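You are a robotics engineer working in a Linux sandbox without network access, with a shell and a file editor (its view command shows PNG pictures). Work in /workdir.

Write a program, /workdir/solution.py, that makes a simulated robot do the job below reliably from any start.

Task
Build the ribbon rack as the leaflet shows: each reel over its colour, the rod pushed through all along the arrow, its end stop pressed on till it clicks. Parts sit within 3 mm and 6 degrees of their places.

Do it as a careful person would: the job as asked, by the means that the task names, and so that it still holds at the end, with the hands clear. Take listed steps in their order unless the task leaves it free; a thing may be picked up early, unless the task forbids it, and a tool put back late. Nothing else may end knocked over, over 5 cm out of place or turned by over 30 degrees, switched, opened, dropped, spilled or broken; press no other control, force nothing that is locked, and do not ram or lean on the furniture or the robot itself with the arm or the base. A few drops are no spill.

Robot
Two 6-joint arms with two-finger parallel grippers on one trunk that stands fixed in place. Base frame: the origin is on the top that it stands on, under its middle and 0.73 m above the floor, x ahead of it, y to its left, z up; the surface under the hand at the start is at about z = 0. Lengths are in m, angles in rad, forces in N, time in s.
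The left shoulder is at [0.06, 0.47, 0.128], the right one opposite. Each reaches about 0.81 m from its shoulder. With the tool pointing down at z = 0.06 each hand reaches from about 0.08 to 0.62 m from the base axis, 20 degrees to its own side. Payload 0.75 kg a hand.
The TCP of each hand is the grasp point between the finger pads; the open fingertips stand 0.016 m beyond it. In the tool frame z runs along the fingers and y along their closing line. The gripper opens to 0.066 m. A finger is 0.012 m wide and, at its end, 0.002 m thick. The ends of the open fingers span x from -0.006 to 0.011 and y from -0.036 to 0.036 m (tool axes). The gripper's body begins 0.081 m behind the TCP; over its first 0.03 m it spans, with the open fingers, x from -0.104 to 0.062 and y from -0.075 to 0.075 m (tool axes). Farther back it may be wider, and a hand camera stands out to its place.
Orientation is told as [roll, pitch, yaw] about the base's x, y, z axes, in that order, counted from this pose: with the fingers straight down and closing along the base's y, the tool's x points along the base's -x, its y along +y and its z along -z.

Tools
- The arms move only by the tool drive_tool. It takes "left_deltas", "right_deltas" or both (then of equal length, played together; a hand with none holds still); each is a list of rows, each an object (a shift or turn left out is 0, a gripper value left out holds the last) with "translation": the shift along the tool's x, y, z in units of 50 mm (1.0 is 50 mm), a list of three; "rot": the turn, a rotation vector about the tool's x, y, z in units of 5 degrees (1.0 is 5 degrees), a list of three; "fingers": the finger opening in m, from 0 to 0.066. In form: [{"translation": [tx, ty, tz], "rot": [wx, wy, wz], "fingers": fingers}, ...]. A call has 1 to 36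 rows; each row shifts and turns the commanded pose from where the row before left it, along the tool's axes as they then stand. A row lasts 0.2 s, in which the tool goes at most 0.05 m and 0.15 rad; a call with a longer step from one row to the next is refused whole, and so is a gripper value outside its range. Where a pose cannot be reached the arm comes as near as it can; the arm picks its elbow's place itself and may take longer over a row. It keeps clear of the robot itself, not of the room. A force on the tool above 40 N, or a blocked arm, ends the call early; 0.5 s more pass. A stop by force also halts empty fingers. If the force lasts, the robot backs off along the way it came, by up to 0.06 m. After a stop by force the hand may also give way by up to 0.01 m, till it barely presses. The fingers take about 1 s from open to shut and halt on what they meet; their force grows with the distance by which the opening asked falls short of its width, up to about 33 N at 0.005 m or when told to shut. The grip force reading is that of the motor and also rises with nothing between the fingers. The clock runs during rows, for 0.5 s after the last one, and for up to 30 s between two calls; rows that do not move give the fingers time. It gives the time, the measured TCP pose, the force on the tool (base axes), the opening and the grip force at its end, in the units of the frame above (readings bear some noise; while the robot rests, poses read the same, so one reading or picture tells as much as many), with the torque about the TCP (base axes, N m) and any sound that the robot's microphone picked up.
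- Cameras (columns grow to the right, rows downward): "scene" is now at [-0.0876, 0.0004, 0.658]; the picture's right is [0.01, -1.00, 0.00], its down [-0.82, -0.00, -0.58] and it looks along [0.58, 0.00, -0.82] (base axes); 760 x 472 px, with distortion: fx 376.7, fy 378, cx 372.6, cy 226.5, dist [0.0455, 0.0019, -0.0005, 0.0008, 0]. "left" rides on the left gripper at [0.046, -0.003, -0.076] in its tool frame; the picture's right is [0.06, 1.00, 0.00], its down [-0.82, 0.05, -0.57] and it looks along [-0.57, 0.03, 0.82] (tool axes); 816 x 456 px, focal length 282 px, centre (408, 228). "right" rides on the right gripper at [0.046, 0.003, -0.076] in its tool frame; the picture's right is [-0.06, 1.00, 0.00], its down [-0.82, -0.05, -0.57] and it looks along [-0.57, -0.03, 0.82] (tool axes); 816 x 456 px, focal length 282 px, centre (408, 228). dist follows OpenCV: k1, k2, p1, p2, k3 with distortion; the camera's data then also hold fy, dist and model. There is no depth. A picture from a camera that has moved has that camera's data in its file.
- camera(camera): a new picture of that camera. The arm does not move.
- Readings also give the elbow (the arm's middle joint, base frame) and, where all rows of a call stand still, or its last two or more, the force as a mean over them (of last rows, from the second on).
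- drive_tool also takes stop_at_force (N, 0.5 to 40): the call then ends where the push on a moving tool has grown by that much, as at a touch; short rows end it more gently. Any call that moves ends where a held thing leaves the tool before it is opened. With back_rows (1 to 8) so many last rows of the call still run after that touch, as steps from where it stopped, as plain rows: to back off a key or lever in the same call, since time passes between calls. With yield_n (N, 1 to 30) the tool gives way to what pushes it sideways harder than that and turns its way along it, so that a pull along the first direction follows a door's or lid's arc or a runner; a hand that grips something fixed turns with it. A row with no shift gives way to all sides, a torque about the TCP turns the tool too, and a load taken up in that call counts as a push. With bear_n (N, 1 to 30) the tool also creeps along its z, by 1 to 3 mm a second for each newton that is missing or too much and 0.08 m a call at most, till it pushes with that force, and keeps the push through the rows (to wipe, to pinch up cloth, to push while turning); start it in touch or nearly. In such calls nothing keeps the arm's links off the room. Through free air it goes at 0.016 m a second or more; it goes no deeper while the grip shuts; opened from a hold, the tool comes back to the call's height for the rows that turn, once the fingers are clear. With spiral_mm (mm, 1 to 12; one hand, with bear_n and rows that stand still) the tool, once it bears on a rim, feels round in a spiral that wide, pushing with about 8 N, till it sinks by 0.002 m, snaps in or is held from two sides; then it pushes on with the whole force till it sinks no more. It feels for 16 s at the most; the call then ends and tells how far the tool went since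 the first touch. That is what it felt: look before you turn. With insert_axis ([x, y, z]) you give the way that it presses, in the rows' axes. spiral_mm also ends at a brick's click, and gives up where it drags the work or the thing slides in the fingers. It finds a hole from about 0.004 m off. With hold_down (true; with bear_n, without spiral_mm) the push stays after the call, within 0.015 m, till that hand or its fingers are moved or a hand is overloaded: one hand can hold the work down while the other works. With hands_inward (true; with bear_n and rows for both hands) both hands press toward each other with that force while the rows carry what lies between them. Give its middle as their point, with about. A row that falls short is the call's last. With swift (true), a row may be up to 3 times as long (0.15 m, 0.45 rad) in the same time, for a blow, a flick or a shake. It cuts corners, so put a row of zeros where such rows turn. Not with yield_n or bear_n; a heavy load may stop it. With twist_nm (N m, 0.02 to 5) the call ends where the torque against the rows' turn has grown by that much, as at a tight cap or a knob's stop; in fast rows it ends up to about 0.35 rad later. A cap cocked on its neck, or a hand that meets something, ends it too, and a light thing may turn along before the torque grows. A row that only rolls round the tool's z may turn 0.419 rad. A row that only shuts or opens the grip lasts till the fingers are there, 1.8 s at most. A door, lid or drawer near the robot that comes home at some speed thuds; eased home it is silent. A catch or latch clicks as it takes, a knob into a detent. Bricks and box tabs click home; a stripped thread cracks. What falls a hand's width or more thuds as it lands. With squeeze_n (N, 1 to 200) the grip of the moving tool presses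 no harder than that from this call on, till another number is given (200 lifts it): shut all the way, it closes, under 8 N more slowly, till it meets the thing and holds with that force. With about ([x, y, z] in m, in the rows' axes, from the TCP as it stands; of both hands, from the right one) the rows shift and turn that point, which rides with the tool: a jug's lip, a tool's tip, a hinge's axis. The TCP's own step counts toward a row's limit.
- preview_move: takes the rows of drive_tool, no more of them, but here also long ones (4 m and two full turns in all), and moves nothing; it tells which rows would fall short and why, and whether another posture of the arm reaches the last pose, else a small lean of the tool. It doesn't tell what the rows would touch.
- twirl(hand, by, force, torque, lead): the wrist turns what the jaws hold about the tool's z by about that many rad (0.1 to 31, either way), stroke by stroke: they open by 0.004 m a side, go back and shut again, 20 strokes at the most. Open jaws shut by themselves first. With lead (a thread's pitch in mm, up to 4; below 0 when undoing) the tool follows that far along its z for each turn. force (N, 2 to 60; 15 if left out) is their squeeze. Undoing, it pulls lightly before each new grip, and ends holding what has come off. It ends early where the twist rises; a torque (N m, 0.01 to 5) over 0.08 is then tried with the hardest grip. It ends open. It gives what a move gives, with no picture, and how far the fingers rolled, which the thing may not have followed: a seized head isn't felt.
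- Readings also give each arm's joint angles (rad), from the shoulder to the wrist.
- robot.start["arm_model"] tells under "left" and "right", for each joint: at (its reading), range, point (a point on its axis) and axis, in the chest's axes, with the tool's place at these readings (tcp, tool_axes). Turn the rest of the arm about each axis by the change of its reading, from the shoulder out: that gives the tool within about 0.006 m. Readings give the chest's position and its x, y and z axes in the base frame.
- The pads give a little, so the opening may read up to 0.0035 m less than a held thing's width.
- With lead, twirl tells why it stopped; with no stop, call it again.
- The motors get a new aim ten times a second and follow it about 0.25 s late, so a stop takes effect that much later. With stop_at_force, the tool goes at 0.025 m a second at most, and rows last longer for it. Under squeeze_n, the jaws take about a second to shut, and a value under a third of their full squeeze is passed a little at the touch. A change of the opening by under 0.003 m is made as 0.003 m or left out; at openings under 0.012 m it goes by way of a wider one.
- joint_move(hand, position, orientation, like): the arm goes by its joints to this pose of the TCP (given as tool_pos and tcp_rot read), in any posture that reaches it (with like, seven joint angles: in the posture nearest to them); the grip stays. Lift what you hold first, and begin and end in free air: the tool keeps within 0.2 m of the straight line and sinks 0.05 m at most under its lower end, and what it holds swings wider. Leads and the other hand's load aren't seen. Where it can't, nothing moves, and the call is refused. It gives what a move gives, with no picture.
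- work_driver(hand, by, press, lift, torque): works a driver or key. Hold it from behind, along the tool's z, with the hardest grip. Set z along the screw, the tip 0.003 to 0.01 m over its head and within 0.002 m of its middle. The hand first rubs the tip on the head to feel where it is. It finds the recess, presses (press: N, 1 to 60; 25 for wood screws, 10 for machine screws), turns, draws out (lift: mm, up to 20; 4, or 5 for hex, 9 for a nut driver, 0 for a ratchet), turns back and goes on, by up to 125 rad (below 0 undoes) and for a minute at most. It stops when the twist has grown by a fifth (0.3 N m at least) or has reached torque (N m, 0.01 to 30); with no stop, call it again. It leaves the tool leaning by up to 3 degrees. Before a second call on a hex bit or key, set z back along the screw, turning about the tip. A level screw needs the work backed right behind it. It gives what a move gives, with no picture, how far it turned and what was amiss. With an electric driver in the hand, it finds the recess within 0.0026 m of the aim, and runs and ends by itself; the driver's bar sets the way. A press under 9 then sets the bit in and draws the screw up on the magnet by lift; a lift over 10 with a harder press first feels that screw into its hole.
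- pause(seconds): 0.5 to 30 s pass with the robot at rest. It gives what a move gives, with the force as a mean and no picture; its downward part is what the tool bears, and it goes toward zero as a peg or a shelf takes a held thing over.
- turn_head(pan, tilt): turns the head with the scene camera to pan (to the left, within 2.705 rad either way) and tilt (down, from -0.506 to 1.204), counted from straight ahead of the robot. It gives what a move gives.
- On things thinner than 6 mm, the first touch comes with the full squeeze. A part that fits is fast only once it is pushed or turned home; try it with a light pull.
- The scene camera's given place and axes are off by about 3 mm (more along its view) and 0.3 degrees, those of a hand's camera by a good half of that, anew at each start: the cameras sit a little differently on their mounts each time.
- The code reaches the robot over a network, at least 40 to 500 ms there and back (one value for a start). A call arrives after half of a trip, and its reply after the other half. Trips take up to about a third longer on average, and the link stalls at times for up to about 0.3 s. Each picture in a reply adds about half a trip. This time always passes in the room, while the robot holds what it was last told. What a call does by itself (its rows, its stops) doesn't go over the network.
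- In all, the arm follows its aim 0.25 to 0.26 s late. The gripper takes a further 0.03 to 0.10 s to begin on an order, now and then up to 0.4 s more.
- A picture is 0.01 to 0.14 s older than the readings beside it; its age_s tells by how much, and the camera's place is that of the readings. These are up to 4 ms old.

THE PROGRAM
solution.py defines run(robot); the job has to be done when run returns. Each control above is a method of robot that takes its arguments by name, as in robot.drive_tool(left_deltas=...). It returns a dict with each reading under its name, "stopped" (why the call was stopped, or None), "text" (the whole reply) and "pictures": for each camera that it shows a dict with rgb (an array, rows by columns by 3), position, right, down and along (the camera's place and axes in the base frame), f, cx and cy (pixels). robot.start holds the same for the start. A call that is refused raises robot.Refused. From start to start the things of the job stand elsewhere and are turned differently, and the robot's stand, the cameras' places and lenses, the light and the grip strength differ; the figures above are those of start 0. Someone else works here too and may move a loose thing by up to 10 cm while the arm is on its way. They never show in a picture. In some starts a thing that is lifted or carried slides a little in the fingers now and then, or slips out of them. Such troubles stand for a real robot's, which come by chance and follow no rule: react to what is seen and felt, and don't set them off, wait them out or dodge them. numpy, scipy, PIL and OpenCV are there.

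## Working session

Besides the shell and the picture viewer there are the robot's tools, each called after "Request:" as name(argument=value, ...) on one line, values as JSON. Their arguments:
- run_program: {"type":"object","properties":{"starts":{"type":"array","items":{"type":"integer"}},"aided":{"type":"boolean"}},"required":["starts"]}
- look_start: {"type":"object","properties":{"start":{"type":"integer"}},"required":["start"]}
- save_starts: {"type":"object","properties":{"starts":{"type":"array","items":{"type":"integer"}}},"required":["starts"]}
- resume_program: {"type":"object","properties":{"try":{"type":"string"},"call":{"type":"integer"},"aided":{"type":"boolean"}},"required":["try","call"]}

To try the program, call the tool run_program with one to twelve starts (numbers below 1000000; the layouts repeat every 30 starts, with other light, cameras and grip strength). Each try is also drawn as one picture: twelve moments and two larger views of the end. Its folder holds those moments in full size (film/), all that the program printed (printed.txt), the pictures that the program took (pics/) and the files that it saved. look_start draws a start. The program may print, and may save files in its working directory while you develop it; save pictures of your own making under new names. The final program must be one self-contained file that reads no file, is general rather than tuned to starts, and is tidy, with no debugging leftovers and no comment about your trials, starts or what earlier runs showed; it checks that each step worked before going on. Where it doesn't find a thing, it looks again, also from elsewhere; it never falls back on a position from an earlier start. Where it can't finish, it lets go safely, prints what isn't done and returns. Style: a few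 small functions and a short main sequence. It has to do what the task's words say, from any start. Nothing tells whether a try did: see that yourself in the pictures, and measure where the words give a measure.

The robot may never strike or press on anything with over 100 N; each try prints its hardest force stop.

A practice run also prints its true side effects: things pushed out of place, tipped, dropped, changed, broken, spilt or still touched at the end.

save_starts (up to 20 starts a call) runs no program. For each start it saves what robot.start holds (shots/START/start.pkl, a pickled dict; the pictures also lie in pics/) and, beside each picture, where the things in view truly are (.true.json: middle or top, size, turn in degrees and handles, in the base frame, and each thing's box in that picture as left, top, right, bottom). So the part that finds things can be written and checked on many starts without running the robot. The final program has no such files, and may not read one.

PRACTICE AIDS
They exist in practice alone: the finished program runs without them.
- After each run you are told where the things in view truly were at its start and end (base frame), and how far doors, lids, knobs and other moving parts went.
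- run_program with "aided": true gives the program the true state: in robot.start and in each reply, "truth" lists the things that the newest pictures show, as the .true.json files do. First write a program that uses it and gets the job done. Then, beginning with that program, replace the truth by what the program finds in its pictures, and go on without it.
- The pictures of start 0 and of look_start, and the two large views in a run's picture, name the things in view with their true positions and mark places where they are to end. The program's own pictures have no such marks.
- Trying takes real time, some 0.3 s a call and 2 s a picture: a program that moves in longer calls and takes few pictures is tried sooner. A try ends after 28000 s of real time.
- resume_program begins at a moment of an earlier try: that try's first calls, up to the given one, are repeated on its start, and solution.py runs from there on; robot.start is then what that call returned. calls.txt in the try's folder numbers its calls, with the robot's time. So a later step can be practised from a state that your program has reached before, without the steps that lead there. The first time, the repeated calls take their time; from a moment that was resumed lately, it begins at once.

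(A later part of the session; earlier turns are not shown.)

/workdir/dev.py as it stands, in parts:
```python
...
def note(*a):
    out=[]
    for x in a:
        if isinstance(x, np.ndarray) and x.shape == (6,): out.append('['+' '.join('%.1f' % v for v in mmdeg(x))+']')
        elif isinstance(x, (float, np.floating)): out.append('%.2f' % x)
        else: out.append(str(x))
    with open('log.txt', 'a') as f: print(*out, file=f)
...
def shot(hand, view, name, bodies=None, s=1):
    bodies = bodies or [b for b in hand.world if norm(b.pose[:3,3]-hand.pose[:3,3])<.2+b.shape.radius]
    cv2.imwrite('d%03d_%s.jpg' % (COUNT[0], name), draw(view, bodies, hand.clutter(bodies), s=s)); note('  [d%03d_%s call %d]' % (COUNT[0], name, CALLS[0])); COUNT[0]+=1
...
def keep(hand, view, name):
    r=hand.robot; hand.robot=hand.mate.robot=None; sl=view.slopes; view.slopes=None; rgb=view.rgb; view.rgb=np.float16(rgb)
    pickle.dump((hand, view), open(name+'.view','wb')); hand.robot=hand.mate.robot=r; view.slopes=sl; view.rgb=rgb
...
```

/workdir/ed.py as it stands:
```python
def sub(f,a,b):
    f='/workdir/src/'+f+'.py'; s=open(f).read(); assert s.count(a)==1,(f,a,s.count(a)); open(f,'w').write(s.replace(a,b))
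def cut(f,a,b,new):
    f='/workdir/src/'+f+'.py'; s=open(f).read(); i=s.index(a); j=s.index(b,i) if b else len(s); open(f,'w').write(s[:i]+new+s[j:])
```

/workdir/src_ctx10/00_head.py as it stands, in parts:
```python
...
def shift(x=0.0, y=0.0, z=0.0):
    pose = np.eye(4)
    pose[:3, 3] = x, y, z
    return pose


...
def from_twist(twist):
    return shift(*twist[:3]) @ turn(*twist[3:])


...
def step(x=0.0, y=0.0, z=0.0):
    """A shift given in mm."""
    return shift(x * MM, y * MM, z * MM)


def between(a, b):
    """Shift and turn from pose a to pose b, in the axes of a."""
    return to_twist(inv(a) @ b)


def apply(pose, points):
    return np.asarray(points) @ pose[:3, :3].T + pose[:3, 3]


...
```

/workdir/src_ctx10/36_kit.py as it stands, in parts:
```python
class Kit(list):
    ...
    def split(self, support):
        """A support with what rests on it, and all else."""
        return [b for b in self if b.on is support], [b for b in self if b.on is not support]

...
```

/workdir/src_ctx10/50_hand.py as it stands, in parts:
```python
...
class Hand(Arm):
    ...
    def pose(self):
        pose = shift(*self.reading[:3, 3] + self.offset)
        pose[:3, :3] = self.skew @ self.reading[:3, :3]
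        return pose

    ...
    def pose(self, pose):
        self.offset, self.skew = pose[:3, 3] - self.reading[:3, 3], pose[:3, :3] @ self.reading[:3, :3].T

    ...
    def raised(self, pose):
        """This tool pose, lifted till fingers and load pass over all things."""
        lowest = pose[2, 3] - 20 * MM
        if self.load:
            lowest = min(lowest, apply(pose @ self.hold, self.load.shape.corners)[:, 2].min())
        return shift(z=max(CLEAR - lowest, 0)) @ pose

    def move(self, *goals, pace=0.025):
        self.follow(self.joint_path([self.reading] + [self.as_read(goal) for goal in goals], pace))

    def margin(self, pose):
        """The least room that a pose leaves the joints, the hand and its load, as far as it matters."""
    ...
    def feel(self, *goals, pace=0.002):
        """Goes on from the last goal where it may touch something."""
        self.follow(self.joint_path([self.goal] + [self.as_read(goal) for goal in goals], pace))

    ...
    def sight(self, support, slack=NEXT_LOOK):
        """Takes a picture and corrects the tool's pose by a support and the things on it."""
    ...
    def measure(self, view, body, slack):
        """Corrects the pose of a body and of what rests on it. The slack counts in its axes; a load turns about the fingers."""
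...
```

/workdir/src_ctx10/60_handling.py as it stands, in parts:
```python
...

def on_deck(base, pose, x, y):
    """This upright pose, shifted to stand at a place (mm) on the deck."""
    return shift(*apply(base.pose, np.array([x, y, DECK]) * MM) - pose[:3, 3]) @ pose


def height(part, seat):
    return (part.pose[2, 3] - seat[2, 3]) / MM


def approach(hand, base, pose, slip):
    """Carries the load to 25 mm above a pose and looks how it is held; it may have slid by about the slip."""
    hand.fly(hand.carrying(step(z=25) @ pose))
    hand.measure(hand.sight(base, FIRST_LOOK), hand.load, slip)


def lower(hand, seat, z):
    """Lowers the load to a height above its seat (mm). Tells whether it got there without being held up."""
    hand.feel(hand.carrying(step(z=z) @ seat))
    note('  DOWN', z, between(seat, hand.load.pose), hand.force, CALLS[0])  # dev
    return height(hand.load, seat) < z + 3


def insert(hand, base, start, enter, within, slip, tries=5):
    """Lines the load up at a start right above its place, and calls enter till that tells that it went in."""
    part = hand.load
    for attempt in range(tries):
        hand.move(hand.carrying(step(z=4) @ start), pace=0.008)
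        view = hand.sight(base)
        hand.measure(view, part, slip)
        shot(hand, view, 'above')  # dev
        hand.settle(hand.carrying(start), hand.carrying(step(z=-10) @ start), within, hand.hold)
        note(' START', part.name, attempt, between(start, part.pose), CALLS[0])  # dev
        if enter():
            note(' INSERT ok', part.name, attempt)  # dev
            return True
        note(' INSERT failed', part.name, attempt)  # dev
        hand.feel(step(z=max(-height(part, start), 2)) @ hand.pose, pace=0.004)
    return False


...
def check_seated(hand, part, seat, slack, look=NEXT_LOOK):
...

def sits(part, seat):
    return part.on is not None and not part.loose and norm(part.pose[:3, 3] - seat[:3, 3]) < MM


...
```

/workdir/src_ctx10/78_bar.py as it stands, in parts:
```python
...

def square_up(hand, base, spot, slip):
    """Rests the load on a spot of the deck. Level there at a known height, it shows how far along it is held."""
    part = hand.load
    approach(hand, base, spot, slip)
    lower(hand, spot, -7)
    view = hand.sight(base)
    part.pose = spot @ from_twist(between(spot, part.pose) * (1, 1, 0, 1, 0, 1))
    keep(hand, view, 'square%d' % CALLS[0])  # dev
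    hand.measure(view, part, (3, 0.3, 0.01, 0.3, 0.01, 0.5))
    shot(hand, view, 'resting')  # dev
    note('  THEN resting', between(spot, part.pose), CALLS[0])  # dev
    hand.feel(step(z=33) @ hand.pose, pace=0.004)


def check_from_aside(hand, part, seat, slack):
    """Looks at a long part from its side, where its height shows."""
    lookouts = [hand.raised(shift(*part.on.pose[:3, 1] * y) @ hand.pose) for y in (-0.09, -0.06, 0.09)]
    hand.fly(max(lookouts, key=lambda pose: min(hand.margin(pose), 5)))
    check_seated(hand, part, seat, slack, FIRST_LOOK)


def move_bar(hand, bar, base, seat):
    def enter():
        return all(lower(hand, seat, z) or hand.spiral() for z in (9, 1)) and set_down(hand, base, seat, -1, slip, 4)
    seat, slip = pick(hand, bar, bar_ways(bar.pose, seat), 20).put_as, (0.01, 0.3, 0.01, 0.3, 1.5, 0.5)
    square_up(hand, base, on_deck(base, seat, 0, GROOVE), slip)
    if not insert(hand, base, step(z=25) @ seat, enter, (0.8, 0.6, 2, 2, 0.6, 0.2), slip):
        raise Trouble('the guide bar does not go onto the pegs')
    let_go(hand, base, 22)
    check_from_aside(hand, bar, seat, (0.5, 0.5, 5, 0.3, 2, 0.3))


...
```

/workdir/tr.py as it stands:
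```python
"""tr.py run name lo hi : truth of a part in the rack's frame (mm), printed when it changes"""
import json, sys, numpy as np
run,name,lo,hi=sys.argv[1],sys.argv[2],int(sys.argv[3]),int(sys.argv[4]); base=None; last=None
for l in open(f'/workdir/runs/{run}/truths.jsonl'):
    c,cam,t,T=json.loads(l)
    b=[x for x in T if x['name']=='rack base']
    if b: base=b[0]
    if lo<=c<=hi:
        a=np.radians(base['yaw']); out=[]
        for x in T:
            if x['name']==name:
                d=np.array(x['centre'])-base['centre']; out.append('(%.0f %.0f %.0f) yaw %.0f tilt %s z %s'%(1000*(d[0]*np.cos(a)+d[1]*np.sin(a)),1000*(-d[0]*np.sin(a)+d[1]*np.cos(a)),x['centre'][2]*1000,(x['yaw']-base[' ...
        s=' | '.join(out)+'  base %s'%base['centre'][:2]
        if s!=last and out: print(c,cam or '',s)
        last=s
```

```bash
cd /workdir && for s in 64 66; do echo == $s; grep -E "^X|SPIRAL|START| WAY" runs/055_start$s/log.txt | cut -c1-170; done
```

```text
== 64
 WAY left 14.00 2.00 0.00 12 [-95.0, 19.0, 119.0, 59.0, 45.0, -116.0] [-67.0, 57.0, 51.0, 42.0, 71.0, -96.0]
 START divider 0 [-0.4 -0.1 -2.3 -0.2 0.2 0.2] 29
X trial 0 12 left [-1.5 -0.2] T [-61.8, 16.6, 61.0] yaw 1 tilt 1 base [0.398, -0.056]
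X   direct
X   released T [-59.6, 17.0, 41.0] yaw 1 tilt 0 base [0.398, -0.056]
 WAY left 7 9 0.00 46 [-51.0, 46.0, 67.0, -14.0, 45.0, -148.0] [-51.0, 46.0, 67.0, -14.0, 45.0, -148.0]
 START divider 0 [-0.5 -0.6 -0.5 -0.0 -0.1 -0.0] 59
X trial 1 46 left [ 1.4 -0.7] T [-61.3, 18.5, 62.0] yaw 0 tilt 1 base [0.398, -0.056]
X   direct
X   released T [-59.6, 17.0, 41.0] yaw 0 tilt 0 base [0.398, -0.056]
 WAY left 14.00 2.00 0.00 12 [-67.0, 57.0, 51.0, 42.0, 71.0, -96.0] [-67.0, 57.0, 51.0, 42.0, 71.0, -96.0]
 START divider 0 [0.2 0.6 0.3 0.1 -0.0 -0.0] 90
X trial 2 12 left [0.9 1.7] T [-58.5, 20.9, 62.0] yaw -1 tilt 0 base [0.398, -0.056]
X   rim T [-58.8, 20.0, 52.0] yaw -1 tilt 0 base [0.398, -0.056]
  SPIRAL [ -1.5   0.6 -12. ] stopped in row 3 (left hand): it sank and bears again, or is held from two sides; the commanded pose is now the measured one
X   spiral True 6.10 [0.8 0.2 -0.3 0.9 -0.4 -0.5] T [-59.3, 18.1, 41.0] yaw -1 tilt 0 base [0.398, -0.056]
X   released T [-59.3, 18.1, 41.0] yaw -1 tilt 0 base [0.398, -0.056]
 WAY left 7 9 0.00 46 [-51.0, 46.0, 67.0, -14.0, 45.0, -148.0] [-51.0, 46.0, 67.0, -14.0, 45.0, -148.0]
 START divider 0 [-0.2 0.8 1.4 -0.1 0.1 -0.1] 125
X trial 3 46 left [ 1.4 -0.7] T [-61.2, 18.6, 64.0] yaw -1 tilt 0 base [0.398, -0.056]
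X   direct
X   released T [-60.3, 18.3, 41.0] yaw 0 tilt 0 base [0.398, -0.056]
 WAY left 14.00 2.00 0.00 12 [-67.0, 57.0, 51.0, 42.0, 71.0, -96.0] [-67.0, 57.0, 51.0, 42.0, 71.0, -96.0]
 START divider 0 [-0.7 -0.3 0.5 0.2 -0.1 0.2] 158
X trial 4 12 left [-0.6  2. ] T [-61.0, 19.6, 62.0] yaw 0 tilt 1 base [0.398, -0.056]
X   rim T [-59.0, 19.0, 52.0] yaw -1 tilt 1 base [0.398, -0.056]
  SPIRAL [ -1.5   0.  -11.4] stopped in row 3 (left hand): it sank and bears again, or is held from two sides; the commanded pose is now the measured one
X   spiral True 5.20 [0.8 0.7 0.1 1.9 -0.8 -0.7] T [-60.3, 18.3, 41.0] yaw -1 tilt 1 base [0.398, -0.056]
X   released T [-60.3, 18.3, 41.0] yaw -1 tilt 0 base [0.398, -0.056]
 WAY left 7 9 0.00 46 [-51.0, 46.0, 67.0, -14.0, 45.0, -148.0] [-51.0, 46.0, 67.0, -14.0, 45.0, -148.0]
 START divider 0 [-0.8 -0.3 -0.6 0.2 0.2 -0.1] 195
X trial 5 46 left [-1.3  1. ] T [-57.4, 17.5, 62.0] yaw -1 tilt 0 base [0.398, -0.056]
X   rim T [-57.4, 17.5, 53.0] yaw 0 tilt 1 base [0.398, -0.056]
  SPIRAL [-0.6  0.6 -9.5] stopped in row 3 (left hand): it sank and bears again, or is held from two sides; the commanded pose is now the measured one
X   spiral True 7.90 [-1.8 0.8 2.4 -0.5 0.9 -0.2] T [-58.4, 17.8, 43.0] yaw 0 tilt 5 base [0.398, -0.056]
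X   released T [-60.3, 18.3, 41.0] yaw 0 tilt 0 base [0.398, -0.056]
 WAY left 14.00 2.00 0.00 12 [-67.0, 57.0, 51.0, 42.0, 71.0, -96.0] [-67.0, 57.0, 51.0, 42.0, 71.0, -96.0]
 START divider 0 [-0.5 0.3 0.9 -0.2 -0.0 0.2] 232
X trial 6 12 left [ 0.7 -1.9] T [-59.6, 17.1, 63.0] yaw 0 tilt 0 base [0.398, -0.056]
X   rim T [-58.6, 16.8, 52.0] yaw -1 tilt 1 base [0.398, -0.056]
  SPIRAL [  0.6   0.3 -11.9] stopped in row 3 (left hand): it sank and bears again, or is held from two sides; the commanded pose is now the measured one
X   spiral True 3.50 [0.8 0.3 0.1 1.9 -0.3 -0.5] T [-59.3, 18.1, 41.0] yaw -1 tilt 0 base [0.398, -0.056]
X   released T [-59.3, 18.1, 41.0] yaw -1 tilt 0 base [0.398, -0.056]
 WAY left 7 9 0.00 46 [-51.0, 46.0, 67.0, -14.0, 45.0, -148.0] [-51.0, 46.0, 67.0, -14.0, 45.0, -148.0]
 START divider 0 [-0.6 -0.2 2.5 -0.2 0.2 0.1] 266
X trial 7 46 left [-1.3  1.2] T [-57.4, 17.5, 65.0] yaw 0 tilt 0 base [0.398, -0.056]
X   rim T [-56.4, 17.2, 57.0] yaw -1 tilt 2 base [0.398, -0.056]
  SPIRAL [-2.3  0.2 -7.4] None
X   spiral False 20.60 [2.6 -1.7 24.6 0.1 -1.0 -0.4] T [-60.7, 20.5, 68.0] yaw -1 tilt 9 base [0.398, -0.056]
 WAY left 5.29 2.00 0.00 12 [-72.0, 60.0, 43.0, 41.0, 78.0, -97.0] [-67.0, 57.0, 51.0, 42.0, 71.0, -96.0]
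X TROUBLE the divider is not where it was
== 66
 WAY left 16.00 0.00 0.00 12 [-74.0, 25.0, 102.0, -15.0, 69.0, 143.0] [-62.0, 51.0, 56.0, 19.0, 63.0, -63.0]
 START divider 0 [0.4 0.1 0.9 -0.0 -0.3 -0.2] 32
X trial 0 12 left [-1.5 -0.2] T [-60.5, 16.8, 64.0] yaw 0 tilt 1 base [0.344, -0.059]
X   direct
X   released T [-59.5, 16.9, 41.0] yaw 1 tilt 0 base [0.344, -0.059]
 WAY left 7 9 0.00 46 [-51.0, 47.0, 64.0, -22.0, 53.0, -123.0] [-51.0, 47.0, 64.0, -22.0, 53.0, -123.0]
 START divider 0 [0.6 -0.5 -1.1 0.1 -0.2 -0.0] 62
X trial 1 46 left [ 1.4 -0.7] T [-60.4, 19.8, 62.0] yaw -1 tilt 1 base [0.343, -0.059]
X   direct
X   released T [-59.3, 18.9, 41.0] yaw 0 tilt 0 base [0.343, -0.059]
 WAY left 16.00 0.00 0.00 12 [-62.0, 51.0, 56.0, 19.0, 63.0, -63.0] [-62.0, 51.0, 56.0, 19.0, 63.0, -63.0]
 START divider 0 [-0.6 0.5 0.9 0.1 -0.2 -0.2] 95
X trial 2 12 left [0.9 1.7] T [-59.6, 21.9, 60.0] yaw 0 tilt 3 base [0.343, -0.059]
X   rim T [-58.6, 22.0, 51.0] yaw 0 tilt 3 base [0.343, -0.059]
  SPIRAL [-4.9  0.7 -5.6] stopped in row 3 (left hand): it sank and bears again, or is held from two sides; the commanded pose is now the measured one
X   spiral True 12.60 [0.5 -1.0 8.7 2.1 -0.1 -0.1] T [-59.1, 16.9, 46.0] yaw 0 tilt 16 base [0.343, -0.059]
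X   released T [-59.0, 15.9, 46.0] yaw 0 tilt 18 base [0.343, -0.059]
```

```bash
cd /workdir && cat ed.py && cat > e.py <<'EOF'
from ed import *
# handling
cut('60_handling', 'def on_deck', 'def height', '''def on_deck(base, pose, x, y):
    """This upright pose, shifted to stand at a place (mm) on the deck."""
    return shift(*apply(base.pose, np.array([x, y, DECK]) * MM) - pose[:3, 3]) @ pose


''')
sub('60_handling', 'def insert(hand', '''def rest(hand, base, spot, along):
    """Presses the load on a spot of the deck. Level there at a known height, it shows how far along an axis it is held."""
    part, free = hand.load, np.eye(6)[along]
    level = 1 - np.eye(6)[2] - np.eye(6)[4 - along]
    approach(hand, base, spot, (0.3, 0.3, 0.01, 0.3, 0.3, 0.5))
    lower(hand, spot, -7)
    view = hand.sight(base)
    part.pose = spot @ from_twist(between(spot, part.pose) * level)
    keep(hand, view, 'square%d' % CALLS[0])  # dev
    hand.measure(view, part, 0.01 + 0.4 * level + 2.6 * free)
    shot(hand, view, 'resting')  # dev
    note('  THEN resting', between(spot, part.pose), CALLS[0])  # dev


def insert(hand''')
sub('60_handling', '''    part = hand.load
    for attempt in range(tries):
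        hand.move(''', '''    part = hand.load
    for attempt in range(tries):
        hand.feel(step(z=max(2 - height(part, start), 2)) @ hand.pose, pace=0.004)
        hand.move(''')
sub('60_handling', '''        note(' INSERT failed', part.name, attempt)  # dev
        hand.feel(step(z=max(-height(part, start), 2)) @ hand.pose, pace=0.004)
''', '''        note(' INSERT failed', part.name, attempt)  # dev
''')
sub('60_handling', 'def sits(', '''def check_from_aside(hand, part, seat, axis, slack):
    """Steps aside along an axis of the rack to look at a part's face, where its height and tilt show."""
    lookouts = [hand.raised(shift(*part.on.pose[:3, axis] * far) @ hand.pose) for far in (-0.08, 0.08, -0.05, 0.05)]
    hand.fly(max(lookouts, key=lambda pose: min(hand.margin(pose), 5)))
    check_seated(hand, part, seat, slack, FIRST_LOOK)


def sits(''')
cut('78_bar', 'def square_up', 'def move_bar', '')
EOF
python3 e.py; grep -n "def " src/78_bar.py
```

```text
def sub(f,a,b):
    f='/workdir/src/'+f+'.py'; s=open(f).read(); assert s.count(a)==1,(f,a,s.count(a)); open(f,'w').write(s.replace(a,b))
def cut(f,a,b,new):
    f='/workdir/src/'+f+'.py'; s=open(f).read(); i=s.index(a); j=s.index(b,i) if b else len(s); open(f,'w').write(s[:i]+new+s[j:])
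5:def bar_seat(base):
9:def bar_ways(pose, seat):
15:def move_bar(hand, bar, base, seat):
16:    def enter():
26:def scale_seat(base):
30:def scale_ways(pose, seat):
38:def slide_home(hand, seat):
44:def move_scale(hand, scale, base, seat):
45:    def enter():
55:def set_bar(hands, kit):
59:def set_scale(hands, kit):
```

```bash
cd /workdir && cat t43.py; grep -B3 -A3 "held thing left" runs/0[45]*/log.txt | grep -E "STOPPED" | cut -c1-150
```

```text
from dev import *
import re
for run in sys.argv[1:]:
    LOG=pickle.load(open(f'runs/{run}/log.pkl','rb')); byt={round(e['t'],2):e for e in LOG}
    K,hands,_=pickle.load(open(f'runs/{run}/divider_1.state','rb')); H={h.side:h for h in hands}
    TR={}
    for l in open(f'runs/{run}/truths.jsonl'):
        c,cam,t,T=json.loads(l); TR[c]=(t,T)
    calls={int(l.split()[0].rstrip(':.')):l for l in open(f'runs/{run}/calls.txt') if l.split() and l.split()[0].rstrip(':.').isdigit()}
    lines=open(f'runs/{run}/log.txt').read().split('\n')
    for i,l in enumerate(lines):
        m=re.search(r'_pick call (\d+)',l)
        if not m: continue
        name=lines[i-1].split()[2]; side=lines[i-1].split()[1]; c=int(m.group(1)); 
        sup=lines[i-2].split()[2]
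        c+=3
        while c in TR and round(TR[c][0],2) in byt: c+=1
        if c not in calls: continue
        out=[]; p0=None; h0=None
        for k in range(c-1,c+5):
            if k not in TR: continue
            t,T=TR[k]; e=byt.get(round(t,2)) if t else None
            if e and e['side']==side: hp=H[side].forward(e['q'])[:3,3]; f=e['f']
            elif k>c: continue
            key={'end':'stop'}.get(name,name)
            cand=[np.array(x['centre']) for x in T if key in x['name']]
            if not cand: continue
            p=min(cand,key=lambda p:norm((p-hp)[:2]))
            if k<=c: p0,h0=p,hp; continue
            if p0 is None: break
            out.append('%4.0f/%5.1f f%s'%((hp-h0)[2]*1000,((p-p0)-(hp-h0))[2]*1000,np.round(f).astype(int).tolist()))
        print(run[-2:],c,side[0],name,sup,*out[:3],sep=' | ')
runs/046_start75/log.txt:   STOPPED 690 stopped in row 11 (right hand): the held thing left the tool; the commanded pose is now the measured one
runs/048_start64/log.txt:   STOPPED 438 stopped in row 15 (right hand): the held thing left the tool; the commanded pose is now the measured one
runs/048_start69/log.txt:   STOPPED 421 stopped in row 4 (left hand): the held thing left the tool; the commanded pose is now the measured one
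runs/051_start64/log.txt:   STOPPED 22 stopped in row 4 (right hand): the held thing left the tool; the commanded pose is now the measured one
runs/054_start64/log.txt:   STOPPED 1228 stopped in row 4 (right hand): the held thing left the tool; the commanded pose is now the measured one
```

```bash
cd /workdir && python3 t43.py 054_start64 054_start74 054_start72 2>&1 | cut -c1-150 | head -70; python3 tr.py 054_start64 'brass inch scale' 1220 1235; grep -A14 "SAVED scale after" runs/054_start64/log.txt | cut -c1-160; tail -30 runs/051_start64/log.txt | head -24 | cut -c1-160
```

```text
64 | 21 | l | divider | divider |   14/  0.4 f[0, -1, -6] |   98/  0.4 f[1, -2, -6] |   49/ -0.1 f[0, -1, 3]
64 | 60 | r | divider | base |   11/  1.7 f[1, 2, -6] |   91/  1.9 f[1, 2, -6] |   45/  1.9 f[1, 2, 4]
64 | 97 | l | divider | divider |   12/  0.6 f[0, -1, -7] |   96/  0.4 f[0, -1, -6] |   51/  0.4 f[0, -1, 4]
64 | 130 | r | divider | base |   15/  1.2 f[1, 7, -5] |   93/  0.8 f[0, 0, -6] |   47/  0.8 f[1, 2, 5]
64 | 169 | l | divider | divider |   15/  0.7 f[0, -1, -7] |   98/  0.7 f[0, -2, -6] |   50/  0.1 f[-1, -1, 4]
64 | 238 | r | divider | base |   13/  1.6 f[2, 3, -7] |   93/  1.4 f[0, 0, -6] |   46/  1.1 f[0, 2, 3]
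64 | 281 | l | divider | divider |   15/  0.2 f[1, 0, -7] |  100/ -0.5 f[1, -2, -4] |   48/ -0.1 f[1, -1, 3]
64 | 341 | r | divider | base |   13/ -0.2 f[0, 1, -6] |   92/  0.1 f[0, 1, -6] |   48/ -0.2 f[0, 2, 4]
64 | 425 | r | divider | base |   11/  1.1 f[0, 0, -6] |   78/  0.6 f[1, 1, -5] |   33/  0.7 f[1, 1, 4]
64 | 470 | l | divider | divider |   12/  1.1 f[2, 0, -6] |   96/ -0.2 f[0, -2, -5]
64 | 520 | l | divider | divider |   13/ -0.2 f[0, -1, -7] |   98/ -0.7 f[1, -2, -5] |   53/ -0.1 f[0, 0, 3]
64 | 552 | l | purple | reel |   16/ -0.8 f[1, -1, -7] |  100/ -0.5 f[2, -1, -6] |   92/ -3.7 f[-3, 9, -1]
64 | 590 | r | purple | base |   13/  0.6 f[1, 0, -7] |   82/  1.4 f[0, 0, -5] |   77/  0.9 f[5, 7, 1]
64 | 620 | l | blue | reel |   13/  0.3 f[1, -1, -6] |   96/  0.0 f[1, -1, -6] |   92/ -1.2 f[-5, 13, -2]
64 | 654 | r | blue | base |   13/  1.4 f[0, 1, -6] |   81/  0.5 f[0, 1, -5] |   76/  0.5 f[5, 7, 2]
64 | 744 | r | blue | blue |   12/  1.4 f[0, -1, -7] |  103/  1.4 f[0, 0, -7] |  103/ -1.9 f[3, 5, 4]
64 | 777 | l | green | reel |   14/  1.3 f[2, -1, -7] |  100/  1.1 f[1, -1, -6] |   94/ -4.4 f[1, -4, 3]
64 | 807 | r | green | base |   12/  0.7 f[0, 2, -7] |   82/ -0.3 f[0, 0, -6] |   74/ -0.4 f[0, 1, -1]
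64 | 839 | l | yellow | reel |   11/  1.1 f[1, 1, -7] |   95/  0.9 f[3, -1, -5] |   92/ -2.9 f[-5, 11, -2]
64 | 869 | r | yellow | base |   13/ -0.1 f[-1, 0, -7] |   82/ -0.1 f[0, 0, -6] |   74/ -0.2 f[1, 2, -2]
64 | 899 | l | red | reel |   14/  1.0 f[2, -1, -6] |   99/ -0.1 f[1, -1, -6] |   90/ -1.1 f[-5, 14, -2]
64 | 929 | r | rod | rod |   13/  0.5 f[-2, 1, -8] |   96/  1.1 f[-1, -1, -5] |   62/  0.9 f[3, 0, 4]
64 | 1033 | r | rod | base |    3/ -1.6 f[0, -2, -6] |    3/ -0.9 f[-5, -3, 1]
64 | 1075 | r | end | rod |   13/  1.6 f[-1, 0, -8] |   97/  1.7 f[1, 1, -6] |   56/  2.9 f[2, 2, 4]
64 | 1103 | l | end | base |   12/  0.5 f[2, -2, -6] |   82/  0.4 f[2, -2, -6] |   84/  0.8 f[7, -7, -2]
64 | 1119 | r | rod | base
64 | 1155 | r | guide | guide |   19/  0.0 f[0, 0, -7] |  113/  0.2 f[1, 0, -6] |   49/  1.9 f[1, 3, 4]
64 | 1226 | r | scale | scale |   15/  0.3 f[0, 0, -8] |  102/-118.8 f[0, 0, 1]
74 | 19 | l | divider | divider |   12/  0.1 f[0, 0, -6] |   96/  1.0 f[1, -1, -5] |   50/  1.4 f[2, -1, 4]
74 | 53 | r | divider | base |   13/  0.9 f[0, 2, -6] |   95/  1.4 f[1, 2, -5] |   45/ -9.2 f[1, 0, 4]
74 | 88 | l | divider | divider |   12/ -0.4 f[0, 0, -7] |   95/  0.4 f[0, -1, -6] |   50/  0.6 f[1, -1, 5]
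74 | 141 | r | divider | base |   13/  2.0 f[1, 1, -6] |   94/  1.7 f[1, 1, -5] |   45/ -4.6 f[1, 2, 4]
74 | 175 | l | divider | divider |   12/  0.5 f[1, 1, -7] |   96/  1.4 f[1, -1, -6] |   49/  1.8 f[1, -1, 3]
74 | 206 | r | divider | base |   14/  0.5 f[-1, 2, -7] |   95/  1.4 f[1, 2, -5] |   44/ -5.2 f[1, 0, 4]
74 | 240 | l | divider | divider |   13/  0.5 f[0, 0, -6] |   98/  1.3 f[1, 0, -6] |   51/ -3.3 f[0, -2, 2]
74 | 274 | l | divider | divider |   16/ -0.0 f[1, -1, -7] |   99/  1.2 f[1, 0, -5] |   51/ -1.5 f[-1, -1, 4]
74 | 308 | l | divider | divider |   16/ -0.5 f[0, 0, -7] |   98/  1.8 f[0, 0, -5] |   52/  3.7 f[1, -1, 3]
74 | 387 | l | divider | base |   12/  0.8 f[2, -2, -5] |   81/  0.3 f[1, -2, -4] |   33/  0.9 f[1, -1, 3]
74 | 417 | l | red | reel |   14/  0.8 f[1, 0, -6] |   99/  1.4 f[1, -2, -5] |   96/  4.9 f[3, -4, 3]
74 | 453 | r | red | base |   14/  1.8 f[1, 2, -6] |   80/  2.4 f[0, 2, -5] |   77/ -3.0 f[2, 3, 2]
74 | 485 | l | yellow | reel |   12/  0.7 f[1, 0, -6] |   98/  1.0 f[2, -1, -5] |   95/  4.7 f[5, -6, 3]
74 | 516 | r | yellow | base |   14/  1.1 f[1, 3, -7] |   81/  2.4 f[0, 2, -6] |   79/ -3.3 f[1, 1, 3]
74 | 548 | l | green | reel |   12/  0.7 f[0, -1, -6] |   96/  1.3 f[0, -1, -4] |   92/  4.5 f[5, -10, 3]
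74 | 579 | r | green | base |   11/  0.5 f[1, 2, -7] |   80/  1.1 f[0, 2, -5] |   75/ -5.0 f[1, 0, 3]
74 | 611 | l | blue | reel |   12/  2.0 f[2, -1, -7] |   95/  2.0 f[1, -1, -6] |   87/  1.1 f[-2, 9, 0]
74 | 641 | l | purple | reel |   12/  0.9 f[1, -1, -7] |   97/  1.9 f[0, -2, -6] |   91/  1.4 f[-2, 7, 0]
74 | 675 | r | rod | rod |   13/  0.2 f[0, -1, -7] |   92/  1.3 f[-1, 0, -7] |  110/ -3.0 f[1, -1, 3]
74 | 694 | l | rod | base
74 | 768 | l | rod | base |    1/ -0.2 f[-3, 9, 0] |    0/ -0.1 f[-3, 9, 0]
74 | 814 | r | end | rod |   16/  0.3 f[1, 0, -7] |   99/  1.6 f[1, 0, -5] |  101/ -3.5 f[1, 0, 3]
74 | 833 | l | rod | base
74 | 866 | r | guide | guide |   14/  1.0 f[1, 0, -7] |  105/  1.8 f[1, 0, -5] |   45/  0.1 f[0, 2, 3]
74 | 938 | r | scale | scale |   13/  1.1 f[1, 0, -9] |  101/  1.4 f[0, 2, -7] |   44/  0.4 f[0, 1, 2]
72 | 19 | l | divider | divider |   13/  1.7 f[0, 0, -7] |   97/  1.2 f[0, -2, -6] |   48/  1.7 f[2, -1, 4]
72 | 54 | r | divider | base |   14/ -0.1 f[0, 1, -6] |   94/  0.6 f[1, 1, -6] |   45/ -2.2 f[2, 2, 3]
72 | 102 | l | divider | divider |   12/  0.1 f[-1, 0, -7] |   96/ -0.5 f[1, 0, -6] |   51/  0.9 f[1, -1, 3]
72 | 148 | r | divider | base |   15/ -0.3 f[0, 1, -6] |   96/ -0.7 f[0, 0, -6] |   48/ -0.8 f[1, 2, 4]
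72 | 180 | l | divider | divider |   14/  0.5 f[0, 0, -7] |   99/  0.3 f[-1, 0, -6] |   51/  1.3 f[1, -2, 4]
72 | 228 | r | divider | base |   12/  1.9 f[2, -1, -6] |   94/  1.5 f[0, 1, -5] |   47/  0.9 f[1, 1, 4]
72 | 272 | l | divider | divider |   13/  0.7 f[2, 0, -6] |   95/ -0.4 f[0, 0, -6] |   52/  1.5 f[0, -2, 4]
72 | 317 | l | divider | divider |   12/  0.3 f[0, 0, -7] |   96/  2.3 f[0, 0, -6] |   52/ -3.2 f[1, -1, 3]
72 | 350 | l | divider | divider |   12/  1.0 f[0, 3, -5] |   95/  1.0 f[0, -1, -6] |   52/  9.3 f[1, -1, 4]
72 | 393 | l | red | reel |   12/  0.9 f[1, -1, -6] |   97/  2.0 f[1, 0, -5] |   92/ -1.6 f[3, -6, 4]
72 | 429 | r | red | base |   16/ -0.7 f[0, 0, -6] |   84/  0.1 f[1, 1, -5] |   75/  0.1 f[4, 6, 3]
72 | 463 | l | yellow | reel |   14/  0.3 f[1, 0, -6] |   98/ -0.0 f[1, -1, -5] |   99/ -1.4 f[-4, 7, -1]
72 | 493 | r | yellow | base |   12/ -0.2 f[0, 0, -6] |   81/  0.1 f[1, 1, -6] |   75/ -0.4 f[4, 8, 2]
72 | 527 | l | green | reel |   11/  1.4 f[3, -2, -6] |   93/  1.8 f[-5, 3, -4] |   94/ -2.3 f[2, -4, 4]
72 | 561 | r | green | base |   14/  0.1 f[0, 2, -6] |   82/ -0.6 f[1, 2, -6] |   76/ -0.3 f[3, 8, 2]
72 | 597 | l | blue | reel |   13/  1.6 f[1, 0, -7] |   98/ -2.8 f[0, -1, -6] |   92/ -3.1 f[-1, 1, 2]
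72 | 630 | l | purple | reel |   12/  1.6 f[0, 0, -7] |   97/  0.9 f[1, 0, -6]
1220  (6 -183 19) yaw 8 tilt 0 z [0.004, 0.034]  base [0.397, -0.058]
1226  (5 -180 19) yaw 7 tilt 1 z [0.004, 0.034]  base [0.397, -0.058]
1227  (5 -179 34) yaw 7 tilt 0 z [0.019, 0.05]  base [0.397, -0.058]
1228  (-6 -152 2) yaw 9 tilt 90 z [0.0, 0.003]  base [0.397, -0.058]
SAVED scale after call 1210 time 2243.60
PLAN scale [('right', 16, 0)]
 WAY right 16.00 0.00 2.74 3 [64.0, 26.0, 99.0, 5.0, 52.0, -53.0] [53.0, 43.0, 70.0, 4.0, 65.0, -54.0]
  sight right scale holder 0.73 333 [-4.5 0.8 4.0 1.0 -0.3 0.2]
  sight right scale holder 0.68 270 [-0.2 0.3 -0.3 0.0 -0.1 -0.1]
  measure right scale 0.94 123 [0.0 -0.1 0.0 -0.1 -0.1 0.0]
  [d140_pick call 1219]
     back [0.1, -0.07, -0.14, -0.28, -0.12, 0.4]
     forth [-0.27, -0.57, -0.09, 0.32, -0.09, -0.54] [[-0.15, -0.29, -0.21, -0.19, -0.31, -0.39], [-0.01, -0.55, -0.05, 0.22, 0.18, 0.18]]
   settle 0 [-0.7 -1.8 -4.4 0.4 -0.7 -0.1]
     back [-0.3, -0.61, 0.05, 0.46, -0.41, -0.63]
     forth [-0.17, 0.05, -0.23, 0.17, 0.1, -0.38] [[-0.25, -0.63, -0.19, 0.07, -0.26, -0.6], [-0.18, -0.52, -0.18, 0.31, -0.05, -0.16]]
   settle 1 [-0.2 -1.2 -0.7 -0.0 -0.2 -0.1]
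  at part [-0.1 -1.3 1.1 -0.1 -0.1 -0.2]
  hold 2.50 [0.1 0.0 -0.2 0.0 0.1 0.0]
 [-0.41 -0.49 -0.76 -0.43 -0.38]]
   find reel tray 77 0.81 0.79 0.79 0.58
  [d000_scene call 5]
SAVED bar after call 5 time 3.90
PLAN guide bar [('right', 16, 0)]
 WAY right 16.00 0.00 3.00 14 [19.0, 45.0, 74.0, -23.0, 75.0, 126.0] [44.0, 39.0, 78.0, 28.0, 54.0, -77.0]
  sight right guide bar 0.67 203 [-3.7 6.7 -2.4 -1.4 -1.1 -1.4]
  sight right guide bar 0.67 244 [0.3 0.1 0.6 -0.1 -0.1 -0.1]
  measure right guide bar 0.67 244 [-0.0 0.0 -0.0 0.0 -0.0 0.0]
  [d001_pick call 13]
     back [0.1, 0.16, 0.27, 0.27, -0.36, 0.15]
     forth [0.11, -0.06, 0.49, -0.06, -0.32, 0.34] [[0.08, 0.11, 0.0, -0.04, -0.48, 0.11], [0.07, -0.04, 0.54, 0.19, 0.0, 0.24]]
   settle 0 [0.9 -1.5 1.5 -0.0 -0.1 0.1]
     back [-0.01, 0.17, -0.02, -0.16, 0.04, -0.13]
     forth [-0.15, 0.25, -0.27, 0.34, 0.4, -0.42] [[-0.0, 0.2, -0.01, 0.15, -0.26, 0.04], [0.07, 0.1, 0.39, 0.1, 0.02, 0.0]]
   settle 1 [-0.1 -0.5 1.1 0.6 0.1 -0.2]
  at part [0.7 1.1 -0.0 -0.1 -0.1 -0.0]
  hold 13.00 [-0.9 0.0 0.7 0.0 0.2 0.0]
   STOPPED 22 stopped in row 4 (right hand): the held thing left the tool; the commanded pose is now the measured one
time: 59.4
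left_tool_pos: [0.2999, 0.4, 0.256]
left_tcp_rot: [0.003, 0.014, 0.0]
left_contact_force: [0.8, -0.1, -0.4]
left_torque: [0.02, 0.04, -0.04]
```

```bash
cd /workdir && grep -l "left the tool" runs/*/log.txt runs/*/printed.txt 2>/dev/null | tr '\n' ' '; echo; for r in runs/*; do [ -f $r/log.txt ] && echo "$(basename $r):$(grep -c '  hold ' $r/log.txt)"; done | tr '\n' ' '; echo; grep -h -B6 '  hold ' runs/*/log.txt | grep -c xx; python3 - <<'EOF'
import glob,re,collections
C=collections.Counter()
for f in glob.glob('/workdir/runs/*/log.txt'):
    last=None
    for l in open(f):
        m=re.match(r'  measure \w+ (\D+)',l)
        if m: last=m.group(1).strip().split()[-1] if 'reel' in m.group(1) else m.group(1).strip()
        if l.startswith('  hold '): C[last]+=1
print(C)
EOF
```

```text
runs/046_start75/log.txt runs/048_start64/log.txt runs/048_start69/log.txt runs/051_start64/log.txt runs/054_start64/log.txt runs/046_start75/printed.txt runs/048_start64/printed.txt runs/048_start69/printed.txt runs/051_start64/printed.txt runs/054_start64/printed.txt 
009_start25:0 042_start60:4 042_start61:18 042_start62:15 042_start63:15 043_start62:1 044_start62:1 046_start64:27 046_start65:20 046_start66:5 046_start69:23 046_start72:21 046_start74:26 046_start75:25 046_start81:22 047_start64:0 047_start66:0 048_start64:12 048_start66:16 048_start69:12 048_start74:15 048_start81:14 049_start64:9 049_start66:10 049_start69:9 049_start74:9 050_start66:3 051_start64:1 051_start66:1 051_start74:0 052_start64:1 052_start66:2 052_start74:2 053_start64:15 053_start66:10 053_start74:10 054_start64:28 054_start66:20 054_start72:19 054_start74:25 055_start64:8 055_start66:3 
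0
Counter({'divider': 267, 'reel': 85, 'rod': 35, 'scale': 33, 'guide bar': 23, 'end stop': 14, 'purple': 6, 'blue': 4, 'green': 4, 'yellow': 3, 'red': 3})
```

```bash
cd /workdir && python3 tr.py 046_start75 'guide bar' 684 694; sed -n '686,692p' runs/046_start75/calls.txt | cut -c1-200; python3 tr.py 048_start64 'guide bar' 430 440;  python3 tr.py 048_start69 'brass inch scale' 416 424; python3 tr.py 051_start64 'guide bar' 18 24; grep -n -A40 "SAVED blue" runs/054_start64/log.txt | grep -E "TROUB|SAVED|STOP|SEATED|THEN" | cut -c1-200; grep -E "TROUB" runs/054_start64/log.txt | cut -c1-200;  python3 tr.py 054_start64 'blue ribbon reel' 650 750
```

```text
684  (295 -80 5) yaw -26 tilt 0 z [0.0, 0.01]  base [0.33, -0.013]
688  (294 -79 14) yaw -26 tilt 4 z [0.0, 0.027]  base [0.33, -0.013]
689  (305 -86 62) yaw -25 tilt 28 z [0.0, 0.125]  base [0.33, -0.013]
690  (262 -84 5) yaw -22 tilt 0 z [0.0, 0.01]  base [0.33, -0.013]
686 1451.5 s drive_tool
687 1452.8 s drive_tool
688 1454.7 s drive_tool
689 1456.4 s drive_tool
690 1460.0 s drive_tool
691 1461.3 s drive_tool
692 1463.4 s drive_tool
430  (372 12 5) yaw -24 tilt 0 z [0.0, 0.01]  base [0.397, -0.055]
435  (372 11 5) yaw -24 tilt 1 z [0.0, 0.01]  base [0.397, -0.055]
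436  (373 11 14) yaw -24 tilt 4 z [0.0, 0.027]  base [0.397, -0.055]
437  (384 5 63) yaw -24 tilt 28 z [0.0, 0.126]  base [0.397, -0.055]
438  (268 -9 7) yaw -22 tilt 90 z [0.0, 0.014]  base [0.396, -0.03]
416  (84 -133 19) yaw 28 tilt 0 z [0.004, 0.034]  base [0.389, -0.056]
419  (84 -133 19) yaw 28 tilt 1 z [0.004, 0.034]  base [0.389, -0.056]
420  (83 -135 31) yaw 28 tilt 1 z [0.016, 0.047]  base [0.389, -0.056]
421  (76 -143 19) yaw 29 tilt 8 z [0.004, 0.034]  base [0.389, -0.056]
422  (77 -142 19) yaw 29 tilt 8 z [0.004, 0.034]  base [0.389, -0.056]
423  (78 -144 19) yaw 30 tilt 8 z [0.004, 0.034]  base [0.389, -0.056]
424  (79 -144 19) yaw 30 tilt 8 z [0.004, 0.034]  base [0.389, -0.056]
18  (372 11 5) yaw -23 tilt 0 z [0.0, 0.01]  base [0.398, -0.056]
20  (372 12 5) yaw -23 tilt 0 z [0.0, 0.01]  base [0.398, -0.056]
21  (371 12 19) yaw -23 tilt 0 z [0.014, 0.025]  base [0.398, -0.056]
22  (369 11 5) yaw -21 tilt 0 z [0.0, 0.01]  base [0.398, -0.056]
784:SAVED blue reel after call 606 time 1088.70
815-  THEN [-0.7 -0.5 5.6 0.1 0.2 0.1] 634
820- SEATED blue reel True [-0.5 -0.1 -0.1 -0.0 0.2 0.1] 638
919:SAVED blue reel trouble1 after call 703 time 1274.00
932-TROUBLE blue reel the blue reel is not where it was
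933:SAVED blue reel trouble2 after call 720 time 1321.00
973-  THEN [0.3 1.8 3.4 0.7 -0.3 -0.2] 759
TROUBLE divider 4 the divider does not go in
TROUBLE blue reel the blue reel does not sit right
TROUBLE blue reel the blue reel is not where it was
TROUBLE scale the right arm was stopped: stopped in row 4 (right hand): the held thing left the tool; the commanded pose is now the measured one
TROUBLE scale the right arm was stopped: stopped in row 12 (right hand): the force on the tool passed its limit at 46 N (the readings are from after the stop); the commanded pose is now the measured o
TROUBLE scale the right arm was stopped: stopped in row 1 (right hand): the arm was blocked (hand on something outside); the commanded pose is now the measured one
TROUBLE scale the right arm was stopped: stopped in row 12 (right hand): the force on the tool passed its limit at 40 N (the readings are from after the stop); the commanded pose is now the measured o
TROUBLE scale the right arm was stopped: stopped in row 1 (right hand): the arm was blocked (hand on something outside); the commanded pose is now the measured one
650  (-80 18 51) yaw 89 tilt 90 z [0.022, 0.081]  base [0.398, -0.056]
654  (-80 18 51) yaw 61 tilt 90 z [0.022, 0.081]  base [0.398, -0.056]
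655  (-80 18 65) yaw 44 tilt 90 z [0.035, 0.094]  base [0.398, -0.056]
656  (-81 18 132) yaw 35 tilt 90 z [0.103, 0.162]  base [0.398, -0.056]
657  (41 19 127) yaw 12 tilt 89 z [0.098, 0.157]  base [0.398, -0.056]
658 right (41 19 127) yaw 10 tilt 89 z [0.098, 0.157]  base [0.398, -0.056]
659  (43 19 108) yaw 36 tilt 89 z [0.079, 0.138]  base [0.398, -0.056]
660 right (43 19 108) yaw 37 tilt 89 z [0.078, 0.137]  base [0.398, -0.056]
661  (39 18 115) yaw -5 tilt 88 z [0.085, 0.144]  base [0.398, -0.056]
662  (43 18 101) yaw 49 tilt 89 z [0.072, 0.131]  base [0.398, -0.056]
663  (41 16 113) yaw 8 tilt 88 z [0.083, 0.142]  base [0.398, -0.056]
664  (42 17 104) yaw 43 tilt 89 z [0.074, 0.133]  base [0.398, -0.056]
665  (34 22 97) yaw 109 tilt 94 z [0.062, 0.133]  base [0.398, -0.056]
667  (35 23 106) yaw 107 tilt 94 z [0.07, 0.141]  base [0.398, -0.056]
668  (43 8 111) yaw 108 tilt 96 z [0.073, 0.148]  base [0.398, -0.056]
669 right (43 8 112) yaw 108 tilt 96 z [0.074, 0.149]  base [0.398, -0.056]
670  (41 8 116) yaw 106 tilt 95 z [0.079, 0.154]  base [0.398, -0.056]
671  (45 10 104) yaw 106 tilt 95 z [0.067, 0.142]  base [0.398, -0.056]
672  (40 7 117) yaw 106 tilt 95 z [0.08, 0.154]  base [0.398, -0.056]
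673  (44 9 108) yaw 105 tilt 95 z [0.07, 0.145]  base [0.398, -0.056]
674  (42 17 99) yaw 97 tilt 93 z [0.058, 0.139]  base [0.398, -0.056]
675 right (42 17 98) yaw 97 tilt 93 z [0.058, 0.139]  base [0.398, -0.056]
676  (42 17 112) yaw 95 tilt 92 z [0.071, 0.152]  base [0.398, -0.056]
677  (41 -0 115) yaw 96 tilt 94 z [0.074, 0.157]  base [0.398, -0.056]
679  (41 -0 121) yaw 95 tilt 93 z [0.08, 0.162]  base [0.398, -0.056]
680  (46 2 112) yaw 95 tilt 93 z [0.07, 0.153]  base [0.398, -0.056]
681  (42 1 122) yaw 95 tilt 92 z [0.081, 0.163]  base [0.398, -0.056]
682  (44 2 113) yaw 95 tilt 93 z [0.071, 0.154]  base [0.398, -0.056]
683  (42 1 121) yaw 94 tilt 92 z [0.08, 0.162]  base [0.398, -0.056]
684  (45 2 112) yaw 95 tilt 93 z [0.07, 0.153]  base [0.398, -0.056]
685  (45 10 99) yaw 92 tilt 90 z [0.059, 0.139]  base [0.398, -0.056]
686 right (45 10 99) yaw 93 tilt 90 z [0.059, 0.139]  base [0.398, -0.056]
687  (45 10 119) yaw 92 tilt 90 z [0.079, 0.159]  base [0.398, -0.056]
688  (42 -5 124) yaw 92 tilt 91 z [0.084, 0.164]  base [0.398, -0.056]
689 right (42 -5 125) yaw 92 tilt 91 z [0.085, 0.164]  base [0.398, -0.056]
690  (39 -6 129) yaw 92 tilt 91 z [0.089, 0.169]  base [0.398, -0.056]
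691  (43 -6 116) yaw 92 tilt 91 z [0.077, 0.156]  base [0.398, -0.056]
692  (39 -6 129) yaw 92 tilt 91 z [0.089, 0.168]  base [0.398, -0.056]
693  (41 -2 121) yaw 92 tilt 91 z [0.082, 0.161]  base [0.398, -0.056]
694  (38 -4 131) yaw 92 tilt 90 z [0.091, 0.171]  base [0.398, -0.056]
695  (42 -4 121) yaw 92 tilt 91 z [0.081, 0.161]  base [0.398, -0.056]
696  (40 -5 128) yaw 92 tilt 91 z [0.088, 0.167]  base [0.398, -0.056]
697  (42 -5 119) yaw 92 tilt 91 z [0.079, 0.159]  base [0.398, -0.056]
698  (42 -2 72) yaw 91 tilt 91 z [0.033, 0.112]  base [0.398, -0.056]
699 right (43 -2 72) yaw 91 tilt 91 z [0.032, 0.112]  base [0.398, -0.056]
700  (28 -101 31) yaw -84 tilt 98 z [-0.011, 0.072]  base [0.398, -0.056]
701  (33 -96 29) yaw -96 tilt 90 z [-0.012, 0.07]  base [0.398, -0.056]
744  (32 -96 29) yaw -94 tilt 92 z [-0.012, 0.071]  base [0.398, -0.056]
745  (32 -99 42) yaw -94 tilt 92 z [0.0, 0.083]  base [0.398, -0.056]
746  (32 -99 133) yaw -94 tilt 92 z [0.091, 0.174]  base [0.398, -0.056]
747  (45 -25 135) yaw 139 tilt 87 z [0.094, 0.175]  base [0.398, -0.056]
748  (41 19 130) yaw 89 tilt 92 z [0.089, 0.171]  base [0.398, -0.056]
749 right (41 19 130) yaw 89 tilt 92 z [0.088, 0.171]  base [0.398, -0.056]
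750  (40 18 106) yaw 91 tilt 92 z [0.065, 0.148]  base [0.398, -0.056]
```

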